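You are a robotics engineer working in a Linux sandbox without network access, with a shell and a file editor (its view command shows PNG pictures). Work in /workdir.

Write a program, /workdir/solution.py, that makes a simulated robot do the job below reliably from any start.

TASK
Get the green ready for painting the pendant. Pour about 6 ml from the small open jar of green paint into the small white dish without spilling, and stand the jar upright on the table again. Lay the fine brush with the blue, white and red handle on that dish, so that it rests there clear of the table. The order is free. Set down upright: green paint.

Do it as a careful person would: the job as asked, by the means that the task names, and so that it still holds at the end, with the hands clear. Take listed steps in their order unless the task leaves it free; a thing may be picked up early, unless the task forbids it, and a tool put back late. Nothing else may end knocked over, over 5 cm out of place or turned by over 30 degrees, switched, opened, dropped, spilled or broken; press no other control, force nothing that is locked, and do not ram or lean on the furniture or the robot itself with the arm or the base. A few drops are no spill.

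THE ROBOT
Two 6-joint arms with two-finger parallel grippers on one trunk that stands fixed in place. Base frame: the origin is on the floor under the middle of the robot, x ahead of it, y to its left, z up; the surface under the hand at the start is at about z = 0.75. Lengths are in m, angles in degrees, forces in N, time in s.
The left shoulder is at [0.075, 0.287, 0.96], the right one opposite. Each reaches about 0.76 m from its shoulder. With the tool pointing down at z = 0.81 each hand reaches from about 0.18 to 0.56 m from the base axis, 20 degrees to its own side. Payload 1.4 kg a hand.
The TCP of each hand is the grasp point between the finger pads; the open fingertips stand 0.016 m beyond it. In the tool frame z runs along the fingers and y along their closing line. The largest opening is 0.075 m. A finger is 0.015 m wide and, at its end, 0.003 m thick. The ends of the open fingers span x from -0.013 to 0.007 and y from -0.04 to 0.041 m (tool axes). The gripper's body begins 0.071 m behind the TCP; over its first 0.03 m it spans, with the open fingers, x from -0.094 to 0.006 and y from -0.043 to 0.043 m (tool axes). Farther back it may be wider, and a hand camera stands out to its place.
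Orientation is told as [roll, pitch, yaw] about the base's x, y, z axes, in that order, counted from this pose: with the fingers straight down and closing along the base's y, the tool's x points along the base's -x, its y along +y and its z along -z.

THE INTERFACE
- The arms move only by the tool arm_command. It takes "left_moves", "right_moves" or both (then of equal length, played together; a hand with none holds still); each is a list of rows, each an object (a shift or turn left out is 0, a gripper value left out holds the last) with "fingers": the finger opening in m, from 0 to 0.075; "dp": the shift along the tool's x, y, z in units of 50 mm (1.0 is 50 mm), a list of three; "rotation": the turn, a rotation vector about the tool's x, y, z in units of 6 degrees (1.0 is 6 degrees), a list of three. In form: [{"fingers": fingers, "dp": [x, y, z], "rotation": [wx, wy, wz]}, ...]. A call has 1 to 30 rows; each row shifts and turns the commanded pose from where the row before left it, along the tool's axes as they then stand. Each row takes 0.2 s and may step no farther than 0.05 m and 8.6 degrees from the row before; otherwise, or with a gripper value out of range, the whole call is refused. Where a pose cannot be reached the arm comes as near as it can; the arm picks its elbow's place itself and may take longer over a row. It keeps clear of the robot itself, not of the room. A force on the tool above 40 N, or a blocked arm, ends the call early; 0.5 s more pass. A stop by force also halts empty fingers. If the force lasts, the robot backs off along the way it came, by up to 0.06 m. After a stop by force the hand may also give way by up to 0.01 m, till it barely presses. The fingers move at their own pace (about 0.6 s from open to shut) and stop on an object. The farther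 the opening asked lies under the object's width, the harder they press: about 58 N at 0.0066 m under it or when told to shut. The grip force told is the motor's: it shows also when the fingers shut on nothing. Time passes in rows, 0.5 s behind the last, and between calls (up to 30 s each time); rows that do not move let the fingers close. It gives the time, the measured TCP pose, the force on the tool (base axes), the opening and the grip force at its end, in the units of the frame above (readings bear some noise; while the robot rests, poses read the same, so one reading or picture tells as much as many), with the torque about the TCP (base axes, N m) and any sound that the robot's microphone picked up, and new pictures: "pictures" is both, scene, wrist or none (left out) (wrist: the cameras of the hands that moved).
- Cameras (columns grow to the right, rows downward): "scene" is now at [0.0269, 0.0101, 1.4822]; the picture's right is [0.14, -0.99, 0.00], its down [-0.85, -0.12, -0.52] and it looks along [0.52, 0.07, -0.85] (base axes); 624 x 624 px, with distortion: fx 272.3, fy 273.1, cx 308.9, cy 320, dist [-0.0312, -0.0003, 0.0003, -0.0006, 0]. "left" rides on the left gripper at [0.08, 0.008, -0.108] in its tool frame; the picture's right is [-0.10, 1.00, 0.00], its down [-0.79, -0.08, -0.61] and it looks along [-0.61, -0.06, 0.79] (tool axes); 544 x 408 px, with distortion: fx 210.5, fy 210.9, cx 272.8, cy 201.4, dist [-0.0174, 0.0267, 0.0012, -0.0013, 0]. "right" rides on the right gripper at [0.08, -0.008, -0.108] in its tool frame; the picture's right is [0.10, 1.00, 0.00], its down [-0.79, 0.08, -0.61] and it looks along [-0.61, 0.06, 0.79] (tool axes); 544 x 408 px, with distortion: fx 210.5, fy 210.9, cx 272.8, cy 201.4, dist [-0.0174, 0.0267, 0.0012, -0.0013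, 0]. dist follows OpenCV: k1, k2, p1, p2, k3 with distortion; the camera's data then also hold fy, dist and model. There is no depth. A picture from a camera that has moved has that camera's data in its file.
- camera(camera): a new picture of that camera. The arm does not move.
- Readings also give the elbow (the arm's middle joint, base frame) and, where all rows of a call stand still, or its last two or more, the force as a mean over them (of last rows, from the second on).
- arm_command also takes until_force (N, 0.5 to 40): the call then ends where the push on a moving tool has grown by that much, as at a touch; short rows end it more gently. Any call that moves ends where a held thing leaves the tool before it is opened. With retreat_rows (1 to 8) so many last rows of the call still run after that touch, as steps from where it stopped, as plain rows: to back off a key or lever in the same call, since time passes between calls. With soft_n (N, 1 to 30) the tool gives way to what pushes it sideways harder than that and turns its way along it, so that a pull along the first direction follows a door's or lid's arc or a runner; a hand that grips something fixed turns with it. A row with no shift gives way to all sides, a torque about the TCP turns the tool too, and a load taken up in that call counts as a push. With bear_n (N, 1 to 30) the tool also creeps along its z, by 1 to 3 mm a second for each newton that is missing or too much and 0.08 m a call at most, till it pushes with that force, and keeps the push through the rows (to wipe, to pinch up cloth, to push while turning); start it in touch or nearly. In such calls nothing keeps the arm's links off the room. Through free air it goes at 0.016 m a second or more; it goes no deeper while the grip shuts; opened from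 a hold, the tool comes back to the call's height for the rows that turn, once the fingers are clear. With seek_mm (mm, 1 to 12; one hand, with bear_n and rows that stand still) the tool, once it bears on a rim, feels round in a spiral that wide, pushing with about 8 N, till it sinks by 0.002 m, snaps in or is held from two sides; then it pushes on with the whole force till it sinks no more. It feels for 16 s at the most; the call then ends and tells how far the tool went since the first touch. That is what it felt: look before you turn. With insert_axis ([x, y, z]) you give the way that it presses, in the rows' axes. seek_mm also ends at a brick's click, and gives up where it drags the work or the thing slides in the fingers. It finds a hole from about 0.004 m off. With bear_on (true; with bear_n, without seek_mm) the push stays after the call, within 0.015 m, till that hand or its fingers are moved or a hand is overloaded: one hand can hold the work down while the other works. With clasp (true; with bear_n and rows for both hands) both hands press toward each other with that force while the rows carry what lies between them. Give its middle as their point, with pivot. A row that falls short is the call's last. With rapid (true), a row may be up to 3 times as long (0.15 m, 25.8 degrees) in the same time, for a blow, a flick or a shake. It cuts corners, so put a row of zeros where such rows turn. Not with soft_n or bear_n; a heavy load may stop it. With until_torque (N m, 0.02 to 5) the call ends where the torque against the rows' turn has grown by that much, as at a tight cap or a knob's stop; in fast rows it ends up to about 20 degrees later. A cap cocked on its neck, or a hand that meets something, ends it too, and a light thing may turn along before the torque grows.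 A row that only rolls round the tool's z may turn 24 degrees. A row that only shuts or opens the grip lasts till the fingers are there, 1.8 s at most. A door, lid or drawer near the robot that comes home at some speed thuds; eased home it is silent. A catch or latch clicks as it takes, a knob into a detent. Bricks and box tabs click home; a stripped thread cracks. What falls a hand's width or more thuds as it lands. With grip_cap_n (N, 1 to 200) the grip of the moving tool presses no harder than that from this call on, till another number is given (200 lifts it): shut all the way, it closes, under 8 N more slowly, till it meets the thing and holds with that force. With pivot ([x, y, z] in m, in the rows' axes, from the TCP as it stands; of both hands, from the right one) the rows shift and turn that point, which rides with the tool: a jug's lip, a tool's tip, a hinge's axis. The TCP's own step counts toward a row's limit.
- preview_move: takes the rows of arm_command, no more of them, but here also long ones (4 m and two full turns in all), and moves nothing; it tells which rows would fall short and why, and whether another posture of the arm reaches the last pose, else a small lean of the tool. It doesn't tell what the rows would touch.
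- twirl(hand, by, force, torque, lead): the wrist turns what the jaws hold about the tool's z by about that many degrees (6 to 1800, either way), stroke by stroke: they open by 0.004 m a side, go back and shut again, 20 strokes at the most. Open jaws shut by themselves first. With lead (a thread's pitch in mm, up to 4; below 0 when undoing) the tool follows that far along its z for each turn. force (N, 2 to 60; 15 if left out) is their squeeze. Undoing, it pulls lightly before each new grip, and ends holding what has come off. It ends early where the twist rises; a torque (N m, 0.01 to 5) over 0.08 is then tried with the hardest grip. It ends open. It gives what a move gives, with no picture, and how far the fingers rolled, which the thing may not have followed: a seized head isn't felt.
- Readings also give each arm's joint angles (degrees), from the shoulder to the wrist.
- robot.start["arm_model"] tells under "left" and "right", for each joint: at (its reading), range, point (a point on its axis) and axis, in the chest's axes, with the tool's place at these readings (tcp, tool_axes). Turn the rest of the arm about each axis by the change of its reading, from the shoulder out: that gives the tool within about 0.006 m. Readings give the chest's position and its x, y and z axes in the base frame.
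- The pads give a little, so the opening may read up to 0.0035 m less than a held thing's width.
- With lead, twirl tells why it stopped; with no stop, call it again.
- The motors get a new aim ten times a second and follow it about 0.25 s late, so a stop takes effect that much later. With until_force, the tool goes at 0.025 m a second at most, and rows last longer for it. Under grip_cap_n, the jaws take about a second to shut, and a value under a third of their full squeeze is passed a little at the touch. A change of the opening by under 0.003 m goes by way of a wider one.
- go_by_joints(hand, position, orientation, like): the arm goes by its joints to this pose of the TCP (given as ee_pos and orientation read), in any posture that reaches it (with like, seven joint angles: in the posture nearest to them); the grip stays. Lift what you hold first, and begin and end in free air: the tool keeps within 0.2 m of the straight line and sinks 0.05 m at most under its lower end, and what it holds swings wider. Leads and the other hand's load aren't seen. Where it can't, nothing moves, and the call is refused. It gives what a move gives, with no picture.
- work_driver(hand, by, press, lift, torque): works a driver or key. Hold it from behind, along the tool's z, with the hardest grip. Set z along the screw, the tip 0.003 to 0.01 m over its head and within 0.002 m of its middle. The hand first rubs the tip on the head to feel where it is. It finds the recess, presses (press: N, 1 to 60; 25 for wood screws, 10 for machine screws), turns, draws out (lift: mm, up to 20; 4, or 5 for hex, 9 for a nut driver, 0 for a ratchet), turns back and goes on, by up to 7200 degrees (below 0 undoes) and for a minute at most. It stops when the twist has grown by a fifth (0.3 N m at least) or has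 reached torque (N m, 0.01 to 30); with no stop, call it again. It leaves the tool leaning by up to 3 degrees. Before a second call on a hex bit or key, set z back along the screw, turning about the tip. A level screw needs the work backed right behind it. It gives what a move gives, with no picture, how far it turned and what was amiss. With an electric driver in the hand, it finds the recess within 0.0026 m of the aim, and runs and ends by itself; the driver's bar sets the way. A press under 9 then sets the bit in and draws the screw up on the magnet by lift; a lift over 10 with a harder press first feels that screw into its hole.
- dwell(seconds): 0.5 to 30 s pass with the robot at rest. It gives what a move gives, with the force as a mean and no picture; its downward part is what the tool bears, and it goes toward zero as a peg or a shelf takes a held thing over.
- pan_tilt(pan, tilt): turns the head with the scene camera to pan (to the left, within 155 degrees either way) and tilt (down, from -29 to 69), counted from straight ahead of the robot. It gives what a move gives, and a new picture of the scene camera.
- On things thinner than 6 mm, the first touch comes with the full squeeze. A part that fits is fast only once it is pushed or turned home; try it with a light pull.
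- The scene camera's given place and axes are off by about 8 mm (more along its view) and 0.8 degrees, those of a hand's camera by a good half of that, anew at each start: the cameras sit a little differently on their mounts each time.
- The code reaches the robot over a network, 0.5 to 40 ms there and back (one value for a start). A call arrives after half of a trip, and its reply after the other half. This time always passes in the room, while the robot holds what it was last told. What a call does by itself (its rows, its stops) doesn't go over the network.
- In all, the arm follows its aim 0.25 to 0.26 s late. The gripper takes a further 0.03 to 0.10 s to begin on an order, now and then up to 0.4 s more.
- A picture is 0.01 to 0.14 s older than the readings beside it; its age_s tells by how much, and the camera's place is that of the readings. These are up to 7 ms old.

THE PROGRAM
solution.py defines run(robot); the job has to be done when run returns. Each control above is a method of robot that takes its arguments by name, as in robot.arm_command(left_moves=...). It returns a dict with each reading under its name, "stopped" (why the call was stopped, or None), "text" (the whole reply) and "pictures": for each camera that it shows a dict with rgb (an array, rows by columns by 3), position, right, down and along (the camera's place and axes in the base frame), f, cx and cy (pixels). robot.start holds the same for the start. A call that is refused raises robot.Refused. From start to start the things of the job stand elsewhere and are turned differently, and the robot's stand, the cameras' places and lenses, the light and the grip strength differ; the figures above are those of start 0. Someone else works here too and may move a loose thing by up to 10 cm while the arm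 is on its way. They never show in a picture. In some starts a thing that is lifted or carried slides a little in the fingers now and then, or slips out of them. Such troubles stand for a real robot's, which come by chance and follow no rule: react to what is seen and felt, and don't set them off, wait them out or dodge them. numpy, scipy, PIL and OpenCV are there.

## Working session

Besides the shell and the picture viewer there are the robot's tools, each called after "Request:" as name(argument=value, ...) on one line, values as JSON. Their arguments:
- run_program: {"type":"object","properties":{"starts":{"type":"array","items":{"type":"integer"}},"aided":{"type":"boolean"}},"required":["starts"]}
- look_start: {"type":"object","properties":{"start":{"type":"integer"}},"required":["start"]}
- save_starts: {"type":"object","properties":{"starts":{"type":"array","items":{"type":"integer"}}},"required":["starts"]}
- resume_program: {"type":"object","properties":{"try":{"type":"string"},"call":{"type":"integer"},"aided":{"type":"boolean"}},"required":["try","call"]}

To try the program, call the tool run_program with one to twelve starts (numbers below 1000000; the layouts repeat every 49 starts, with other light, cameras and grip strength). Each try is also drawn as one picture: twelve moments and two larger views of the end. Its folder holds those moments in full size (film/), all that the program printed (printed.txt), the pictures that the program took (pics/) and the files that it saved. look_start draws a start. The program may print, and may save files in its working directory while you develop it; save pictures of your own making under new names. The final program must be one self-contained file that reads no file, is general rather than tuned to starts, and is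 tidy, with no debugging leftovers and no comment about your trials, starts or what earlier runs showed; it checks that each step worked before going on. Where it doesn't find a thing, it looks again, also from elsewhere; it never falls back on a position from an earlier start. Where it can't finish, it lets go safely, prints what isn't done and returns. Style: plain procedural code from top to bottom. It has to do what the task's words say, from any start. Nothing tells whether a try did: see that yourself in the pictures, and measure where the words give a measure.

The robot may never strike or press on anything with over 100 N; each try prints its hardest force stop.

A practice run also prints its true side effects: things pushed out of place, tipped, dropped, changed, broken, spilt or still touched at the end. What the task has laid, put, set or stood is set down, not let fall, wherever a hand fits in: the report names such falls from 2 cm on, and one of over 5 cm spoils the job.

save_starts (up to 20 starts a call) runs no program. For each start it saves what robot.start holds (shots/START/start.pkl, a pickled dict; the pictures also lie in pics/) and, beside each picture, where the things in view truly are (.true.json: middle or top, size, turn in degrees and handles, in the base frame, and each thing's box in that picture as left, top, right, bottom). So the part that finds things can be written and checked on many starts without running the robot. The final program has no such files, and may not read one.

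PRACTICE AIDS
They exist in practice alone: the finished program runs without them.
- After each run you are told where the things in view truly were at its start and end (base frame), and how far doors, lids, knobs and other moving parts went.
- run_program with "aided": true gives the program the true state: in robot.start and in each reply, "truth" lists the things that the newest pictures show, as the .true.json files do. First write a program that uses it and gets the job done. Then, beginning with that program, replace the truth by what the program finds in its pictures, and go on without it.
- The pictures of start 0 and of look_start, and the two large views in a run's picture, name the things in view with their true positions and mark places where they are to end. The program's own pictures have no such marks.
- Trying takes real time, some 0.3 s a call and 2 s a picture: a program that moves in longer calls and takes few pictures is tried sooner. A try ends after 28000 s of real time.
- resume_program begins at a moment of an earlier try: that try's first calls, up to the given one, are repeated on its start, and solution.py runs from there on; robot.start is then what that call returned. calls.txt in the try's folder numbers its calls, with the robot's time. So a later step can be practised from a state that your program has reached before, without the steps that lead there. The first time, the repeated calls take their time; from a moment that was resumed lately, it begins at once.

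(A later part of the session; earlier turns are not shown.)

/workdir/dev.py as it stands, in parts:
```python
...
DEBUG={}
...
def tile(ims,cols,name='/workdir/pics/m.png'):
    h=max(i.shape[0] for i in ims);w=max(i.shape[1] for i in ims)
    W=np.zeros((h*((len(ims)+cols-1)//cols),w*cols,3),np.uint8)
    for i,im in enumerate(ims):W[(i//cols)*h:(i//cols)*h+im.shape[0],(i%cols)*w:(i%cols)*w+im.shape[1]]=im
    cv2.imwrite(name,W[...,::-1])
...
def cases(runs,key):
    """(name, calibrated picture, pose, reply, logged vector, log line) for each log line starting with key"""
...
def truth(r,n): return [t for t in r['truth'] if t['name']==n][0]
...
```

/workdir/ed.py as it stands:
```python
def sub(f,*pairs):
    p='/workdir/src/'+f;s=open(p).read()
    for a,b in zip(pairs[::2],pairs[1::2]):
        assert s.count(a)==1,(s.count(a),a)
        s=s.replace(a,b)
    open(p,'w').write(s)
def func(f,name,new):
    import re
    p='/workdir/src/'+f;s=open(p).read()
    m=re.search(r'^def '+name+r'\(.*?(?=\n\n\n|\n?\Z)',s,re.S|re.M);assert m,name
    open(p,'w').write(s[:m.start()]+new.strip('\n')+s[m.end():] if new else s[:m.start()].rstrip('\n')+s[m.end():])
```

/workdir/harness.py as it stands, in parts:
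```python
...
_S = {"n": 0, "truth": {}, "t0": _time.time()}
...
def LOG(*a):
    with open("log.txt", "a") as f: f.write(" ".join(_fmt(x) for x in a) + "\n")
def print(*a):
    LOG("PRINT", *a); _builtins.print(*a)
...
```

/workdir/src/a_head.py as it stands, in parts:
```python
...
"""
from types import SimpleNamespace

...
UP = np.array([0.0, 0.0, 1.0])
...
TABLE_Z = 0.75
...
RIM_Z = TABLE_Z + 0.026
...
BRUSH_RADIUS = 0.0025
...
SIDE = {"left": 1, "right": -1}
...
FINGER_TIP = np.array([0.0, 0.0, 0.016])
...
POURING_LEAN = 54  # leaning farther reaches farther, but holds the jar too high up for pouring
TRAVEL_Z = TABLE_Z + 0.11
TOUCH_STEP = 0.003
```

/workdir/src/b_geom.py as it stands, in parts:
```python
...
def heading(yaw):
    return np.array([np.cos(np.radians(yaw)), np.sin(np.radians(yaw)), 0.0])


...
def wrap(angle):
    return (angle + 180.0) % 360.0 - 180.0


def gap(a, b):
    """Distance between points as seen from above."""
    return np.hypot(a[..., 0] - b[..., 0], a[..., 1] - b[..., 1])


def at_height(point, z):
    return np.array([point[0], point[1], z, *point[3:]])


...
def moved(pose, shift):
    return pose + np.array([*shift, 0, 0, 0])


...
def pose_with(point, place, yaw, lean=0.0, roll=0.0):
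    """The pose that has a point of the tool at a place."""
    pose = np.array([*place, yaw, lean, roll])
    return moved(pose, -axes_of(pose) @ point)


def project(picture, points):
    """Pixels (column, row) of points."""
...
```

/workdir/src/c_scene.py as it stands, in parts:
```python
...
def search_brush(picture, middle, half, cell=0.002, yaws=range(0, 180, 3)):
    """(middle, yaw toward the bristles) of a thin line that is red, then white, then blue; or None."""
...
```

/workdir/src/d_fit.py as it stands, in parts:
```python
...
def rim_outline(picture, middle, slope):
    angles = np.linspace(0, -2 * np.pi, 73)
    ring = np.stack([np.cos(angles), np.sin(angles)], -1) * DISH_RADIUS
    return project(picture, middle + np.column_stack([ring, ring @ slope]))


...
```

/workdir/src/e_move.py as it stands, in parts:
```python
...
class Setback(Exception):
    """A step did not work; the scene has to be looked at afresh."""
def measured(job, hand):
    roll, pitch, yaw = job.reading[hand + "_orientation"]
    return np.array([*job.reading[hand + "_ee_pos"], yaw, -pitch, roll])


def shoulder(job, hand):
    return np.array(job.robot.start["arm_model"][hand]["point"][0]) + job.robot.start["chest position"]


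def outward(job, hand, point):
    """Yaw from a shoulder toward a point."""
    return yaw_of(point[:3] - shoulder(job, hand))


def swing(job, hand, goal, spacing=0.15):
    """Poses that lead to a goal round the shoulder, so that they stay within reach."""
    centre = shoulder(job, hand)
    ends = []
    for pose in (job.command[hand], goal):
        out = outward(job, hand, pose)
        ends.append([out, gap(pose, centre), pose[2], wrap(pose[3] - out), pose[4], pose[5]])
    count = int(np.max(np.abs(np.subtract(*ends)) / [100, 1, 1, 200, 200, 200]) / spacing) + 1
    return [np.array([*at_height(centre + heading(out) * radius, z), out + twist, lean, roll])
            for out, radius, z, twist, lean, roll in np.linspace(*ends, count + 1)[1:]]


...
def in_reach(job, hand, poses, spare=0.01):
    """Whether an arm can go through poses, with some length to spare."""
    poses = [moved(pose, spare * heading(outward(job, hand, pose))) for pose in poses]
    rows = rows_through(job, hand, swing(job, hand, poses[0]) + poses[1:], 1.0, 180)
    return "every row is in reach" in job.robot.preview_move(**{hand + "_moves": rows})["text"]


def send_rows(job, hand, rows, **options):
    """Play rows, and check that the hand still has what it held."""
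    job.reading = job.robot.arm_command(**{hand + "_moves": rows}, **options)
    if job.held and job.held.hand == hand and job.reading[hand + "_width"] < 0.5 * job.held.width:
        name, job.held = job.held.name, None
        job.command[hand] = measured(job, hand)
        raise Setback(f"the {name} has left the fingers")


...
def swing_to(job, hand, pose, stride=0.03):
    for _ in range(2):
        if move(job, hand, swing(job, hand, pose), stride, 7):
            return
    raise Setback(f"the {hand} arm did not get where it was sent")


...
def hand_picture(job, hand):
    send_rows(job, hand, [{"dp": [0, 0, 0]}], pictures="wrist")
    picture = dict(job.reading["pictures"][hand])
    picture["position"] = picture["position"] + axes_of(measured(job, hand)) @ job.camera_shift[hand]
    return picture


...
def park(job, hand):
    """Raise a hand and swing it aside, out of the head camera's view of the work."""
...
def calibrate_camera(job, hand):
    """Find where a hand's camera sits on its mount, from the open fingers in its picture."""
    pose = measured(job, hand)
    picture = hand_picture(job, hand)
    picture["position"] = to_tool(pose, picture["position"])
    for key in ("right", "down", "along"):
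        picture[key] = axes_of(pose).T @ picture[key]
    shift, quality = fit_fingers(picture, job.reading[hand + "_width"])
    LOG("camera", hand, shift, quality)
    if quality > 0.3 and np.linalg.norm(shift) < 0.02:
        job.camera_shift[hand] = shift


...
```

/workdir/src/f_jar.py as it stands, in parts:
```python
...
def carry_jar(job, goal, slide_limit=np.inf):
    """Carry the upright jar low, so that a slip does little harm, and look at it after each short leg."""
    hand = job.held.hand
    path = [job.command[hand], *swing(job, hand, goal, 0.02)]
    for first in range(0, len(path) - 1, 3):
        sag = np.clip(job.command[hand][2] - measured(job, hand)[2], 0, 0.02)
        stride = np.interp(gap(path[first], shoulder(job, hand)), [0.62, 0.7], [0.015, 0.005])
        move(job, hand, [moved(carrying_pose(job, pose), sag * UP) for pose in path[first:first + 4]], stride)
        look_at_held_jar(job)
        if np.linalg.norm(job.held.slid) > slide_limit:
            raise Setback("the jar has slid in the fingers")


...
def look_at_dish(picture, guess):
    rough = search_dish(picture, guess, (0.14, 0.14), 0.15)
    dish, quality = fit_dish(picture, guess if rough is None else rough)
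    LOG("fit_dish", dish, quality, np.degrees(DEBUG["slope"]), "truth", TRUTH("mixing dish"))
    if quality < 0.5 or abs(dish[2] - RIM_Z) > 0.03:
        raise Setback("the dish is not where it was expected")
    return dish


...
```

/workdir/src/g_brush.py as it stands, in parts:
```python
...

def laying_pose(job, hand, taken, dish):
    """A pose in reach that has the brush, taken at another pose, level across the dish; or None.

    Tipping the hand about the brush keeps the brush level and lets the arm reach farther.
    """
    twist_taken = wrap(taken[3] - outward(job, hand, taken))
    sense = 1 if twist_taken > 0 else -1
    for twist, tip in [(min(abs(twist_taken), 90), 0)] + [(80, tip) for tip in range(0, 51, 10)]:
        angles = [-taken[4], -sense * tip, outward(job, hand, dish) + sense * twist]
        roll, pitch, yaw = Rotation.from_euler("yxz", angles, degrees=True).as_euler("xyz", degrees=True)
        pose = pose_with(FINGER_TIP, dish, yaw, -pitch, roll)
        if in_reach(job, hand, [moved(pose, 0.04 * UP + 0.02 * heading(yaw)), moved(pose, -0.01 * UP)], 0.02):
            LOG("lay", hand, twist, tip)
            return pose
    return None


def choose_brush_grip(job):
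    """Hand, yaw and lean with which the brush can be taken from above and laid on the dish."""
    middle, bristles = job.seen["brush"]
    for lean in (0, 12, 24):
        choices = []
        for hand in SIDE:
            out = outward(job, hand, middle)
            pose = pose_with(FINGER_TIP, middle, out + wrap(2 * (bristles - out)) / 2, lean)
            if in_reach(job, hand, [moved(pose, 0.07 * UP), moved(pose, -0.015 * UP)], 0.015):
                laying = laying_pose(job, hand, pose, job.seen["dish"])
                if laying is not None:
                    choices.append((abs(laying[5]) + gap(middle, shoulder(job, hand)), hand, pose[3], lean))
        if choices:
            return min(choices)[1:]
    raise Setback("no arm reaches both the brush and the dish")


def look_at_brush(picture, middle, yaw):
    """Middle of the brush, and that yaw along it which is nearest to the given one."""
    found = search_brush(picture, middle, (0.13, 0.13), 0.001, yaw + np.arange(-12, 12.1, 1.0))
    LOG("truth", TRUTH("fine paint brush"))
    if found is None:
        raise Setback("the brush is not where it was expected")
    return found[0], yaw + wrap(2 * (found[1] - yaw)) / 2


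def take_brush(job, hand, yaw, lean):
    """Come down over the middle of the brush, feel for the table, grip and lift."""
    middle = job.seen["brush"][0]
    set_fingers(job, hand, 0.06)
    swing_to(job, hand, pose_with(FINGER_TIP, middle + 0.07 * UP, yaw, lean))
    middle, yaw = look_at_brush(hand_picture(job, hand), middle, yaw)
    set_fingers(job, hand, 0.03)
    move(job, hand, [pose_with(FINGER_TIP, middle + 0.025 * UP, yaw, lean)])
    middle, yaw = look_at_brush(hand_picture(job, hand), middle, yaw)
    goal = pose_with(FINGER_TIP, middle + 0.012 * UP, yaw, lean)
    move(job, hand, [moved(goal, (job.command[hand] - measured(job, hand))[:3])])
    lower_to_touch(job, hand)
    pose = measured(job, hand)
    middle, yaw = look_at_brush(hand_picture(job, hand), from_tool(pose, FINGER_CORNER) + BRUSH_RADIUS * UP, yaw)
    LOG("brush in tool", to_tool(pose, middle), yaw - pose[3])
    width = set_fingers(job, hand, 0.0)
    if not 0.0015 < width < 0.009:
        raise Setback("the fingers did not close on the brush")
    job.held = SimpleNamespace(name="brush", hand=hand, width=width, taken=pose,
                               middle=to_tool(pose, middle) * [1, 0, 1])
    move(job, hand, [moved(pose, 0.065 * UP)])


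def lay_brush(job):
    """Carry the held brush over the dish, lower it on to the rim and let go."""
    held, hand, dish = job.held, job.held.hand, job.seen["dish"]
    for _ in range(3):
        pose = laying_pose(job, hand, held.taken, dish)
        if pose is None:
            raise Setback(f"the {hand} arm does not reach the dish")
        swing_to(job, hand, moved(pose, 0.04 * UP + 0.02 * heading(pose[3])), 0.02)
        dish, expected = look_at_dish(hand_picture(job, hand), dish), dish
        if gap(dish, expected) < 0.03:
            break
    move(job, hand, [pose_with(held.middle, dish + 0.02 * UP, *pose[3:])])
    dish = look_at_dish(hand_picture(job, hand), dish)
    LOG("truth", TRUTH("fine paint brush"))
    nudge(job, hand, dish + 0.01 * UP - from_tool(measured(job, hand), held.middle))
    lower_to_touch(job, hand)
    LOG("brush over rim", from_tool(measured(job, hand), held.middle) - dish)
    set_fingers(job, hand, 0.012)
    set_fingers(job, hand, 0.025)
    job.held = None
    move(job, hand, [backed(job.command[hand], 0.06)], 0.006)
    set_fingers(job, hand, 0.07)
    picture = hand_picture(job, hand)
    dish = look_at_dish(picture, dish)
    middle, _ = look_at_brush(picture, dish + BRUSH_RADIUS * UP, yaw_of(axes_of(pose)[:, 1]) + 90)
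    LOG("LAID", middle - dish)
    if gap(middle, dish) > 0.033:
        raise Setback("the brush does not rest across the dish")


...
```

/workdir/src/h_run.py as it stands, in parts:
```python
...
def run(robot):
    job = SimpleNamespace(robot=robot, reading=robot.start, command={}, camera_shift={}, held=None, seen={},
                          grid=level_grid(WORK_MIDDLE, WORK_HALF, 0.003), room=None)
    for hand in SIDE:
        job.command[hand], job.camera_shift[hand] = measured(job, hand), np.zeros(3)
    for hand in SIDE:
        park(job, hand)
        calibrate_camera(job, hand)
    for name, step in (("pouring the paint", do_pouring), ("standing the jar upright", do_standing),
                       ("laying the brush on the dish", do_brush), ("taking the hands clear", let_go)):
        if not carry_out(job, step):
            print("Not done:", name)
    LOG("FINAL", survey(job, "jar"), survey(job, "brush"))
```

```bash
cd /workdir
sed -n '/^search_brush/,/#127/p' runs/025_start37/log.txt | head -22 | cut -c1-170; grep -B4 "^LAID" runs/025_start21/log.txt | cut -c1-150;  grep -B6 "^PRINT" runs/025_start21/log.txt | cut -c1-150; grep -h "^lay" runs/025_start21/log.txt; cat > t14.py <<'EOF'
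exec(open('dev.py').read())
ims=[]
for name,P,pose,r,v,l in cases(sys.argv[1],'LAID'):
    T=np.array(truth(r,'mixing dish')['centre']);B=truth(r,'fine paint brush')
    d=look_at_dish(P,at_height(T,RIM_Z));b=search_brush(P,d+BRUSH_RADIUS*UP,(0.13,0.13),0.001,B['yaw']+np.arange(-12,12.1,1.0))
    im=P['rgb'].copy();cv2.polylines(im,[rim_outline(P,d,DEBUG['slope']).round().astype(np.int32)],True,(255,0,0),1)
    for s in (-0.092,-0.036,0,0.03,0.066): cv2.circle(im,tuple(int(x) for x in project(P,b[0]+s*heading(b[1]))),4,(255,255,0),1)
    im=cv2.resize(im[::-1,::-1],None,fx=.7,fy=.7,interpolation=cv2.INTER_AREA);cv2.putText(im,name,(2,12),0,0.45,(255,255,0));ims.append(im)
    print(name,(b[0]-d)[:2]*1000,(B['centre']-T)[:2]*1000,round(d[2]*1000),np.degrees(DEBUG['slope']))
tile(ims,4)
EOF
python t14.py '025_start*'
```

```text
search_brush 0.3697 [0.2423 -0.1768 0.75] 45
      pv l left hand would fall short: row 7, 8 (row 7: joint 4 at its end (1 is at the shoulder); short by 0.069 m and 11.0 degrees; no clear posture reaches th
      pv r every row is in reach
      pv r right hand would fall short: row 7, 8 (row 7: joint 4 at its end (1 is at the shoulder); short by 0.064 m and 7.0 degrees; no clear posture reaches th
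      pv r right hand would fall short: row 8 (row 8: the arm would meet the robot's body; short by 0.034 m and 0.0 degrees; no clear posture reaches the last po
      pv r right hand would fall short: row 8 (row 8: the arm would meet the robot's body; short by 0.053 m and 0.0 degrees; no clear posture reaches the last po
      pv r right hand would fall short: row 7, 8 (row 7: the arm would meet the robot's body; short by 0.02 m and 4.0 degrees; no clear posture reaches the last 
      pv r right hand would fall short: row 7, 8 (row 7: the arm would meet the robot's body; short by 0.044 m and 8.0 degrees; no clear posture reaches the last
      pv r right hand would fall short: row 7, 8 (row 7: the arm would meet the robot's body; short by 0.064 m and 12.0 degrees; no clear posture reaches the las
      pv r right hand would fall short: row 7, 8 (row 7: the arm would meet the robot's body; short by 0.075 m and 15.0 degrees; no clear posture reaches the las
      pv l every row is in reach
      pv l every row is in reach
lay left 66.27 0
      pv r right hand would fall short: row 6 (row 6: the arm would meet the robot's body; short by 0.009 m and 0.0 degrees; no clear posture reaches the last po
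   #120 t=105.1 l 3 [0.3424 0.4444 1.017] [0 -50 -1] F [0.2 -1.3 -2.2] w 0.0595 0
   #121 t=111.2 l 28 [0.2518 -0.1731 0.8423] [0.5 -12 -134.3] F [-4.4 10.6 -0.9] w 0.0595 0
   #122 t=112.0 lP 1 [0.2512 -0.1735 0.8425] [0.5 -12.1 -134.3] F [-3.8 7.2 0.2] w 0.0595 0.1
search_brush 0.8592 [0.2281 -0.2124 0.75] 46
truth [[0.24 -0.191 0.753] 46 0]
   #123 t=113.8 l 3 [0.2514 -0.1736 0.8424] [0.5 -12.1 -134.3] F [-2.9 6.7 0.3] w 0.0296 0
   #124 t=115.9 l 6 [0.2411 -0.2024 0.8056] [0.6 -12.3 -134] F [-1.3 5 2.1] w 0.0296 0.2 !! left hand out of reach, approached as far as the arm can: row 6 (row 6: the ar
   #125 t=116.6 lP 1 [0.2412 -0.2026 0.8059] [0.7 -12.4 -134] F [-0.3 2.7 1] w 0.0296 0.1
search_dish 0.3401 [0.4103 0.2753 0.776]
fit_dish [0.4127 0.2866 0.7706] 0.5042 [3.923 -7.455] truth [[0.39 0.242 0.763] 76 0]
search_brush 0.5568 [0.4128 0.2573 0.7731] 335
truth [[0.385 0.234 0.778] -24 45]
LAID [0.0001 -0.0293 0.0025]
      pv r every row is in reach
miss [0.0263 0.0012 -0.044] 43
      pv r every row is in reach
   #59 t=22.7 r 13 [0.6548 -0.0873 0.7822] [0.2 -44.6 4.4] F [-0.5 0.4 0.7] w 0.0652 0.1
   #60 t=23.4 rP 1 [0.6548 -0.0874 0.7819] [0.2 -44.6 4.4] F [-4.1 -1.5 1.4] w 0.0652 0.1
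fit_jar [0.6506 -0.0887 0.778] 0.4494 truth [[0.654 -0.093 0.768] 28 0]
PRINT Setback: the jar is not standing where it was expected
lay right 80 40
lay right 80 40
lay right 80 40
025_16#142 [ 2.3 -1.1] [2. 0.] 779 [-2.9 -2.7]
025_21#305 [ -0.3 -28.9] [-5. -8.] 773 [ 3.2 -7.9]
025_27#174 [3.5 4.5] [2. 3.] 785 [0.1 1.5]
025_28#165 [-2.7  5.9] [2. 5.] 782 [1.3 3. ]
025_30#122 [2.9 2.1] [4. 2.] 781 [2.  2.7]
025_31#173 [ 5.8 -1.6] [ 5. -4.] 768 [-2.4 -5. ]
025_8#241 [1.1 2.3] [2. 2.] 782 [-0.3  2.9]
```

View /workdir/pics/m.png

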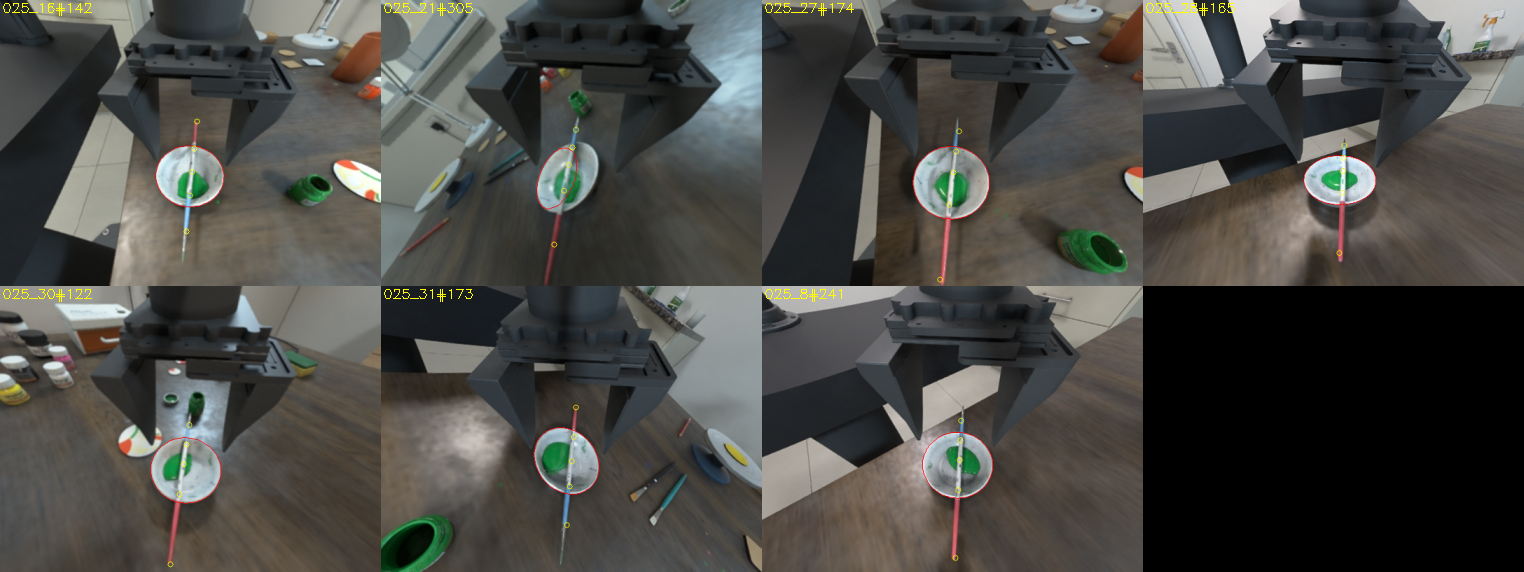

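```bash
cd /workdir && cat > e1.py <<'EOF'
from ed import *
sub('e_move.py','''def swing(job, hand, goal, spacing=0.15):
    """Poses that lead to a goal round the shoulder, so that they stay within reach."""''','''def swing(job, hand, start, goal, spacing=0.15):
    """Poses that lead on from a start to a goal round the shoulder, so that they stay within reach."""''',
'for pose in (job.command[hand], goal):','for pose in (start, goal):',
'swing(job, hand, poses[0])','swing(job, hand, job.command[hand], poses[0])',
'swing(job, hand, pose), stride','swing(job, hand, job.command[hand], pose), stride',
'''def send_rows(''','''def has_leeway(job, hand, poses, margin):
    """Whether poses stay in reach if they turn out farther, nearer, or closer to the trunk by a margin."""
    toward_trunk = [moved(pose, -margin * heading(0)) for pose in poses]
    return (in_reach(job, hand, poses, margin) and in_reach(job, hand, poses, -margin)
            and in_reach(job, hand, toward_trunk, 0))


def send_rows(''')
sub('f_jar.py','swing(job, hand, goal, 0.02)','swing(job, hand, job.command[hand], goal, 0.02)')
func('g_brush.py','laying_pose','''
def over_dish(pose):
    """From a pose at the dish, the one above it from which the camera sees the whole rim."""
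    return moved(pose, 0.04 * UP + 0.02 * heading(pose[3]))


def laying_pose(job, hand, lean, start, dish, margin):
    """A pose in reach that has the brush, taken at a lean, level across the dish; or None.

    Tipping the hand about the brush keeps the brush level and lets the arm reach farther.
    """
    twist_now = wrap(start[3] - outward(job, hand, start))
    choices = [(twist, 0) for twist in range(-90, 91, 30)]
    choices += [(twist, tip) for twist in (-80, 80) for tip in range(10, 51, 10)]
    for twist, tip in sorted(choices, key=lambda choice: abs(choice[0] - twist_now) + 8 * choice[1]):
        angles = [-lean, -np.sign(twist) * tip, outward(job, hand, dish) + twist]
        roll, pitch, yaw = Rotation.from_euler("yxz", angles, degrees=True).as_euler("xyz", degrees=True)
        pose = pose_with(FINGER_TIP, dish, yaw, -pitch, roll)
        if has_leeway(job, hand, [*swing(job, hand, start, over_dish(pose)), moved(pose, -0.01 * UP)], margin):
            LOG("lay", hand, twist, tip, margin)
            return pose
    return None
''')
func('g_brush.py','choose_brush_grip','''
def choose_brush_grip(job):
    """Hand, yaw and lean with which the brush can be taken from above and laid on the dish."""
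    middle, bristles = job.seen["brush"]
    for margin, lean in product(BRUSH_MARGINS, BRUSH_LEANS):
        choices = []
        for hand in SIDE:
            out = outward(job, hand, middle)
            pose = pose_with(FINGER_TIP, middle + 0.07 * UP, out + wrap(2 * (bristles - out)) / 2, lean)
            if (hand, lean) not in job.missed and has_leeway(job, hand, [pose, moved(pose, -0.08 * UP)], margin):
                laying = laying_pose(job, hand, lean, pose, job.seen["dish"], margin)
                if laying is not None:
                    choices.append((abs(laying[5]) + gap(middle, shoulder(job, hand)), hand, pose[3], lean))
        if choices:
            LOG("brush grip", margin, min(choices))
            return min(choices)[1:]
    job.missed.clear()
    raise Setback("no arm reaches both the brush and the dish")
''')
sub('g_brush.py','''        pose = laying_pose(job, hand, held.taken, dish)
        if pose is None:
''','''        poses = (laying_pose(job, hand, held.taken[4], job.command[hand], dish, margin) for margin in BRUSH_MARGINS)
        pose = next((pose for pose in poses if pose is not None), None)
        if pose is None:
''','moved(pose, 0.04 * UP + 0.02 * heading(pose[3])), 0.02)','over_dish(pose), 0.02)',
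'''    picture = hand_picture(job, hand)
    dish = look_at_dish(picture, dish)
    middle, _ = look_at_brush(picture, dish''','''    middle, _ = look_at_brush(hand_picture(job, hand), dish''',
'''        raise Setback("the fingers did not close on the brush")''','''        job.missed.add((hand, lean))
        raise Setback("the fingers did not close on the brush")''')
sub('a_head.py','from types import','from itertools import product\nfrom types import','TRAVEL_Z =','BRUSH_LEANS = (0, 12, 6, 24, -10)\nBRUSH_MARGINS = (0.025, 0.012, 0.0)\nTRAVEL_Z =')
sub('h_run.py','room=None)','room=None, missed=set())')
EOF
python e1.py; python - <<'EOF'
import json
Ls=[]
for s in range(39):
    T={t['name']:t for c in ['scene','left','right'] for t in json.load(open(f'/workdir/shots/{s}/pics/000_{c}.true.json'))['things']}
    Ls.append((T['fine paint brush']['centre'][:2],T['fine paint brush']['yaw'],T['mixing dish']['centre'][:2]))
open('/workdir/exp/p2.py','w').write('LS=%r\n'%Ls+'''
def run(robot):
    job = SimpleNamespace(robot=robot, reading=robot.start, command={}, camera_shift={}, held=None, seen={}, missed=set())
    for hand in SIDE: job.command[hand] = measured(job, hand)
    for hand in SIDE: park(job, hand)
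    for i,(b,yaw,d) in enumerate(LS):
      for dy in ((0,60,120) if b[0]<0.27 else (0,)):
        job.seen={"brush":(np.array([*b,TABLE_Z]),yaw+dy),"dish":np.array([*d,RIM_Z])}
        LOG("CASE",i,dy,_S["n"])
        try: choose_brush_grip(job)
        except Setback: LOG("brush grip NONE")
''')
EOF
python build.py dev exp/p2.py
```

```text
1093 lines
```

Request:
run_program(starts=[37], aided=true)

```text
start 37: the program ran to its end; ended at 8 s after 1317 calls; force stops 0; side effects: none; picture: runs/026_start37/film.png
truly, at the start (base frame, m): green paint jar middle [0.553, 0.028, 0.768], turned 98.0 degrees; mixing dish middle [0.257, 0.117, 0.763], turned 175.0 degrees; work table top [0.715, 0.0, 0.75], turned -90.0 degrees; fine paint brush middle [0.24, -0.191, 0.753], turned 46.0 degrees; half-painted pendant middle [0.5, -0.001, 0.751], turned -90.0 degrees; flat paint brush middle [0.455, 0.335, 0.754], turned -98.0 degrees; resin brush middle [0.488, 0.335, 0.753], turned -94.0 degrees; green paint jar lid middle [0.552, -0.097, 0.755], turned -90.0 degrees; wooden liner brush middle [0.465, -0.345, 0.753], turned 103.0 degrees; blue paint jar lid middle [0.575, -0.275, 0.785], turned -80.0 degrees; blue paint jar middle [0.575, -0.275, 0.768], turned -80.0 degrees
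truly, at the end (base frame, m): green paint jar middle [0.553, 0.028, 0.768], turned 98.0 degrees; mixing dish middle [0.257, 0.117, 0.763], turned 175.0 degrees; work table top [0.715, 0.0, 0.75], turned -90.0 degrees; fine paint brush middle [0.24, -0.191, 0.753], turned 46.0 degrees; sponge middle [0.48, -0.5, 0.766]; flat paint brush middle [0.455, 0.335, 0.754], turned -98.0 degrees; yellow pendant middle [0.53, 0.56, 0.805], turned -90.0 degrees; wooden liner brush middle [0.465, -0.345, 0.753], turned 103.0 degrees; resin brush middle [0.488, 0.335, 0.753], turned -94.0 degrees; banding wheel middle [0.53, 0.56, 0.798], turned to -0.0 degrees (shut 0.0, open 360.0); pencil middle [0.43, 0.62, 0.754], turned -86.0 degrees; banding wheel base middle [0.53, 0.56, 0.768], turned -90.0 degrees; cotton bud middle [0.535, -0.36, 0.752], turned 70.0 degrees; cotton bud middle [0.558, -0.385, 0.752], turned 81.0 degrees; necklace middle [0.572, -0.462, 0.752], turned -90.0 degrees; blue paint jar lid middle [0.575, -0.275, 0.785], turned -80.0 degrees
truly, parts that move: banding wheel turns from 0 (shut) to 360 (open) degrees: -0 at the start, -0 to -0 on the way, -0 at the end
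```

```bash
cd /workdir && grep "CASE\|brush grip\|END\|PRINT" runs/026_start37/log.txt | sed 's/CASE//; s/brush grip//' | paste - - | awk '{printf "%s+%s m%s tip%d %s L%s; ", $1,$2,$4,substr($5,2),substr($6,1,1),$8}'; tail -1 runs/026_start37/log.txt
```

```text
0+0 m0.025 tip10 r L12]; 1+0 m0.025 tip0 l L0]; 2+0 m0.025 tip10 r L0]; 2+60 m0.025 tip10 r L0]; 2+120 m0.025 tip10 r L0]; 3+0 m0.025 tip40 r L0]; 4+0 m0.025 tip30 r L0]; 5+0 m0.025 tip0 r L0]; 6+0 m0.025 tip20 r L0]; 7+0 m0.025 tip30 r L0]; 8+0 m0.025 tip0 r L0]; 8+60 m0.025 tip0 r L0]; 8+120 m0.025 tip0 r L0]; 9+0 m0.025 tip20 r L0]; 10+0 m0.025 tip20 r L0]; 11+0 m0.025 tip0 r L0]; 12+0 mNONE tip0  L; 12+60 mNONE tip0  L; 12+120 m0.025 tip0 r L-10]; 13+0 m0.012 tip20 r L0]; 13+60 m0.025 tip0 l L0]; 13+120 m0.025 tip0 l L0]; 14+0 mNONE tip0  L; 14+60 m0.025 tip0 l L0]; 14+120 mNONE tip0  L; 15+0 m0.025 tip20 r L0]; 16+0 m0.025 tip0 r L0]; 17+0 m0.025 tip0 r L0]; 18+0 m0.025 tip0 l L0]; 19+0 mNONE tip0  L; 19+60 m0 tip0 l L-10]; 19+120 m0.012 tip0 r L0]; 20+0 m0.025 tip0 l L0]; 21+0 m0.025 tip40 r L0]; 22+0 m0.025 tip0 r L0]; 23+0 mNONE tip0  L; 23+60 m0.012 tip0 r L0]; 23+120 m0.025 tip0 r L-10]; 24+0 m0.012 tip0 r L-10]; 24+60 mNONE tip0  L; 24+120 m0.025 tip0 l L0]; 25+0 m0.025 tip0 r L0]; 25+60 m0.012 tip0 r L24]; 25+120 m0.025 tip0 r L0]; 26+0 m0.025 tip0 r L0]; 27+0 m0.025 tip0 r L0]; 27+60 m0.025 tip0 l L0]; 27+120 m0.025 tip0 r L0]; 28+0 m0.025 tip0 r L0]; 29+0 m0.025 tip20 r L0]; 30+0 m0.025 tip0 r L0]; 31+0 m0.025 tip30 r L-10]; 31+60 m0.012 tip0 l L6]; 31+120 m0.025 tip0 l L0]; 32+0 m0.025 tip0 r L0]; 32+60 m0.012 tip0 r L0]; 32+120 m0.025 tip0 l L-10]; 33+0 m0.025 tip0 r L0]; 34+0 m0.025 tip10 r L0]; 35+0 m0.025 tip20 r L0]; 36+0 m0.025 tip0 l L0]; 37+0 m0.025 tip0 r L0]; 37+60 m0 tip0 l L12]; 37+120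 m0.025 tip0 r L0]; 38+0 mNONE tip0  L; 38+60 m0.025 tip0 r L0]; 38+120 m0.012 tip0 r L-10]; END+calls mclock tip0 r L; END calls 1317 clock 5.2 real 182.3
```

```bash
cd /workdir && ls && cat src/a_head.py src/b_geom.py && cat src/g_brush.py
```

```text
build.py
dev.py
e1.py
ed.py
exp
harness.py
kin.py
lib0.py
mont.py
old
pics
runs
shots
show.py
solution.py
src
start0
summ.sh
t1.py
t10.py
t11.py
t12.py
t13.py
t14.py
t2.py
t3.py
t4.py
t5.py
t6.py
t7.py
t8.py
t9.py
tab.py
"""Pour about 6 ml of green paint into the dish, stand the jar up again, lay the fine brush on the dish.

The head camera finds the things roughly; the hands' cameras then guide every grip and release.
Lengths are in m, angles in degrees. A pose is [x, y, z, yaw, lean, roll]: the fingers lean from
straight down toward the yaw, and the roll tips them sideways.
"""
from itertools import product
from types import SimpleNamespace

import cv2
import numpy as np
from scipy import ndimage
from scipy.optimize import minimize
from scipy.spatial.transform import Rotation

UP = np.array([0.0, 0.0, 1.0])
TRIES = 7

# The things of the job.
TABLE_Z = 0.75
WORK_MIDDLE, WORK_HALF = np.array([0.47, 0.0, TABLE_Z]), (0.4, 0.5)
DISH_RADIUS = 0.0435
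RIM_Z = TABLE_Z + 0.026
JAR_HEIGHT = 0.037
JAR_Z = TABLE_Z + JAR_HEIGHT / 2
JAR_LIP = np.array([0.012, 0.0, JAR_HEIGHT / 2])
JAR_PROFILE = ((0.0025, 0.0143), (0.004, 0.015), (0.0245, 0.015), (0.0275, 0.0124), (0.037, 0.0122))  # z, radius
BRUSH_RADIUS = 0.0025
BRUSH_BANDS = ((-0.092, -0.040), (-0.032, 0.025), (0.034, 0.066))  # red, white, blue; from the middle

# The paint is thick: how much leaves the jar depends on how far it is tilted, not on for how long.
POUR_TILTS = (108.0, 114.0)  # for 6 ml, and for topping up
POOL_AREA = 1280.0  # mm2 that 6 ml cover in the dish
WATCH_TILT = 50.0  # no paint runs yet
SLIDE_LIMIT = 0.005

# Ways of pouring, the best first: the roll of the left wrist, the tilt at which it begins to roll,
# and how far short of a distant dish the jar stays at first.
WAYS = ((-100, 0, 0), (100, 0, 0), (-110, 0, 0.025), (110, 0, 0.025), (-113, 0, 0.055), (113, 0, 0.055),
        (-85, 0, 0), (70, 35, 0), (45, 35, 0), (25, 35, 0))

# The hands; points are in tool axes.
SIDE = {"left": 1, "right": -1}
TOOL_DOWN = np.diag([-1.0, 1.0, -1.0])
FINGER_TIP = np.array([0.0, 0.0, 0.016])
FINGER_CORNER = np.array([0.0065, 0.0, 0.016])
BODY_CORNER = np.array([-0.094, 0.0, -0.071])
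CAMERA = np.array([0.08, 0.0, -0.108])
CAMERA_RADIUS = 0.022
WRIST = np.array([-0.044, 0.0, -0.166])
FINGER_OUTLINE = ((-0.032, 0.0007, -0.02), (-0.0075, 0.0007, 0.016), (0.0065, 0.0007, 0.016),
                  (0.0065, 0.0028, 0.016), (0.0065, 0.0075, -0.011), (0.0065, 0.0196, -0.04))  # y from the pad
JAR_LEANS = (35, 43, 48, 52, 55, 58, 61)
POURING_LEAN = 54  # leaning farther reaches farther, but holds the jar too high up for pouring
BRUSH_LEANS = (0, 12, 6, 24, -10)
BRUSH_MARGINS = (0.025, 0.012, 0.0)
TRAVEL_Z = TABLE_Z + 0.11
TOUCH_STEP = 0.003


# ---------------------------------------------------------------- geometry

def unit(vector):
    return np.asarray(vector, float) / np.linalg.norm(vector)


def heading(yaw):
    return np.array([np.cos(np.radians(yaw)), np.sin(np.radians(yaw)), 0.0])


def yaw_of(vector):
    return float(np.degrees(np.arctan2(vector[1], vector[0])))


def wrap(angle):
    return (angle + 180.0) % 360.0 - 180.0


def gap(a, b):
    """Distance between points as seen from above."""
    return np.hypot(a[..., 0] - b[..., 0], a[..., 1] - b[..., 1])


def at_height(point, z):
    return np.array([point[0], point[1], z, *point[3:]])


def axes_of(pose):
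    return Rotation.from_euler("xyz", [pose[5], -pose[4], pose[3]], degrees=True).as_matrix() @ TOOL_DOWN


def from_tool(pose, point):
    return pose[:3] + axes_of(pose) @ point


def to_tool(pose, point):
    return axes_of(pose).T @ (point - pose[:3])


def moved(pose, shift):
    return pose + np.array([*shift, 0, 0, 0])


def backed(pose, distance):
    return moved(pose, -distance * axes_of(pose)[:, 2])


def pose_with(point, place, yaw, lean=0.0, roll=0.0):
    """The pose that has a point of the tool at a place."""
    pose = np.array([*place, yaw, lean, roll])
    return moved(pose, -axes_of(pose) @ point)


def project(picture, points):
    """Pixels (column, row) of points."""
    axes = np.array([picture["right"], picture["down"], picture["along"]])
    local = (np.asarray(points, float) - picture["position"]) @ axes.T
    depth = np.maximum(local[..., 2], 1e-3)
    x, y = np.clip(local[..., 0] / depth, -2, 2), np.clip(local[..., 1] / depth, -2, 2)
    k1, k2, p1, p2, k3 = picture.get("dist", np.zeros(5))
    r2 = x * x + y * y
    radial = 1 + r2 * (k1 + r2 * (k2 + r2 * k3))
    u = x * radial + 2 * p1 * x * y + p2 * (r2 + 2 * x * x)
    v = y * radial + 2 * p2 * x * y + p1 * (r2 + 2 * y * y)
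    return np.stack([picture["f"] * u + picture["cx"], picture.get("fy", picture["f"]) * v + picture["cy"]], -1)


def sample(image, pixels):
    """Image values at a two-dimensional array of pixels."""
    return cv2.remap(image, pixels.astype(np.float32), None, cv2.INTER_LINEAR, borderMode=cv2.BORDER_REPLICATE)


def level_grid(middle, half, cell):
    """Points of a level plane: rows run along x, columns along y."""
    x, y = np.meshgrid(np.arange(-half[0], half[0], cell), np.arange(-half[1], half[1], cell), indexing="ij")
    return np.stack([x, y, 0 * x], -1) + middle


def top_view(picture, grid):
    return sample(picture["rgb"].astype(np.float32), project(picture, grid))


def shifted(image, offset):
    """The image read at an offset of (rows, columns)."""
    matrix = np.float32([[1, 0, -offset[1]], [0, 1, -offset[0]]])
    return cv2.warpAffine(image, matrix, image.shape[1::-1], borderMode=cv2.BORDER_REPLICATE)


# ---------------------------------------------------------------- the brush

def over_dish(pose):
    """From a pose at the dish, the one above it from which the camera sees the whole rim."""
    return moved(pose, 0.04 * UP + 0.02 * heading(pose[3]))


def laying_pose(job, hand, lean, start, dish, margin):
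    """A pose in reach that has the brush, taken at a lean, level across the dish; or None.

    Tipping the hand about the brush keeps the brush level and lets the arm reach farther.
    """
    twist_now = wrap(start[3] - outward(job, hand, start))
    choices = [(twist, 0) for twist in range(-90, 91, 30)]
    choices += [(twist, tip) for twist in (-80, 80) for tip in range(10, 51, 10)]
    for twist, tip in sorted(choices, key=lambda choice: abs(choice[0] - twist_now) + 8 * choice[1]):
        angles = [-lean, -np.sign(twist) * tip, outward(job, hand, dish) + twist]
        roll, pitch, yaw = Rotation.from_euler("yxz", angles, degrees=True).as_euler("xyz", degrees=True)
        pose = pose_with(FINGER_TIP, dish, yaw, -pitch, roll)
        if has_leeway(job, hand, [*swing(job, hand, start, over_dish(pose)), moved(pose, -0.01 * UP)], margin):
            LOG("lay", hand, twist, tip, margin)
            return pose
    return None


def choose_brush_grip(job):
    """Hand, yaw and lean with which the brush can be taken from above and laid on the dish."""
    middle, bristles = job.seen["brush"]
    for margin, lean in product(BRUSH_MARGINS, BRUSH_LEANS):
        choices = []
        for hand in SIDE:
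            out = outward(job, hand, middle)
            pose = pose_with(FINGER_TIP, middle + 0.07 * UP, out + wrap(2 * (bristles - out)) / 2, lean)
            if (hand, lean) not in job.missed and has_leeway(job, hand, [pose, moved(pose, -0.08 * UP)], margin):
                laying = laying_pose(job, hand, lean, pose, job.seen["dish"], margin)
                if laying is not None:
                    choices.append((abs(laying[5]) + gap(middle, shoulder(job, hand)), hand, pose[3], lean))
        if choices:
            LOG("brush grip", margin, min(choices))
            return min(choices)[1:]
    job.missed.clear()
    raise Setback("no arm reaches both the brush and the dish")


def look_at_brush(picture, middle, yaw):
    """Middle of the brush, and that yaw along it which is nearest to the given one."""
    found = search_brush(picture, middle, (0.13, 0.13), 0.001, yaw + np.arange(-12, 12.1, 1.0))
    LOG("truth", TRUTH("fine paint brush"))
    if found is None:
        raise Setback("the brush is not where it was expected")
    return found[0], yaw + wrap(2 * (found[1] - yaw)) / 2


def take_brush(job, hand, yaw, lean):
    """Come down over the middle of the brush, feel for the table, grip and lift."""
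    middle = job.seen["brush"][0]
    set_fingers(job, hand, 0.06)
    swing_to(job, hand, pose_with(FINGER_TIP, middle + 0.07 * UP, yaw, lean))
    middle, yaw = look_at_brush(hand_picture(job, hand), middle, yaw)
    set_fingers(job, hand, 0.03)
    move(job, hand, [pose_with(FINGER_TIP, middle + 0.025 * UP, yaw, lean)])
    middle, yaw = look_at_brush(hand_picture(job, hand), middle, yaw)
    goal = pose_with(FINGER_TIP, middle + 0.012 * UP, yaw, lean)
    move(job, hand, [moved(goal, (job.command[hand] - measured(job, hand))[:3])])
    lower_to_touch(job, hand)
    pose = measured(job, hand)
    middle, yaw = look_at_brush(hand_picture(job, hand), from_tool(pose, FINGER_CORNER) + BRUSH_RADIUS * UP, yaw)
    LOG("brush in tool", to_tool(pose, middle), yaw - pose[3])
    width = set_fingers(job, hand, 0.0)
    if not 0.0015 < width < 0.009:
        job.missed.add((hand, lean))
        raise Setback("the fingers did not close on the brush")
    job.held = SimpleNamespace(name="brush", hand=hand, width=width, taken=pose,
                               middle=to_tool(pose, middle) * [1, 0, 1])
    move(job, hand, [moved(pose, 0.065 * UP)])


def lay_brush(job):
    """Carry the held brush over the dish, lower it on to the rim and let go."""
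    held, hand, dish = job.held, job.held.hand, job.seen["dish"]
    for _ in range(3):
        poses = (laying_pose(job, hand, held.taken[4], job.command[hand], dish, margin) for margin in BRUSH_MARGINS)
        pose = next((pose for pose in poses if pose is not None), None)
        if pose is None:
            raise Setback(f"the {hand} arm does not reach the dish")
        swing_to(job, hand, over_dish(pose), 0.02)
        dish, expected = look_at_dish(hand_picture(job, hand), dish), dish
        if gap(dish, expected) < 0.03:
            break
    move(job, hand, [pose_with(held.middle, dish + 0.02 * UP, *pose[3:])])
    dish = look_at_dish(hand_picture(job, hand), dish)
    LOG("truth", TRUTH("fine paint brush"))
    nudge(job, hand, dish + 0.01 * UP - from_tool(measured(job, hand), held.middle))
    lower_to_touch(job, hand)
    LOG("brush over rim", from_tool(measured(job, hand), held.middle) - dish)
    set_fingers(job, hand, 0.012)
    set_fingers(job, hand, 0.025)
    job.held = None
    move(job, hand, [backed(job.command[hand], 0.06)], 0.006)
    set_fingers(job, hand, 0.07)
    middle, _ = look_at_brush(hand_picture(job, hand), dish + BRUSH_RADIUS * UP, yaw_of(axes_of(pose)[:, 1]) + 90)
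    LOG("LAID", middle - dish)
    if gap(middle, dish) > 0.033:
        raise Setback("the brush does not rest across the dish")


def do_brush(job):
    survey(job, "brush")
    if gap(job.seen["brush"][0], job.seen["dish"]) > DISH_RADIUS:
        take_brush(job, *choose_brush_grip(job))
        lay_brush(job)
```

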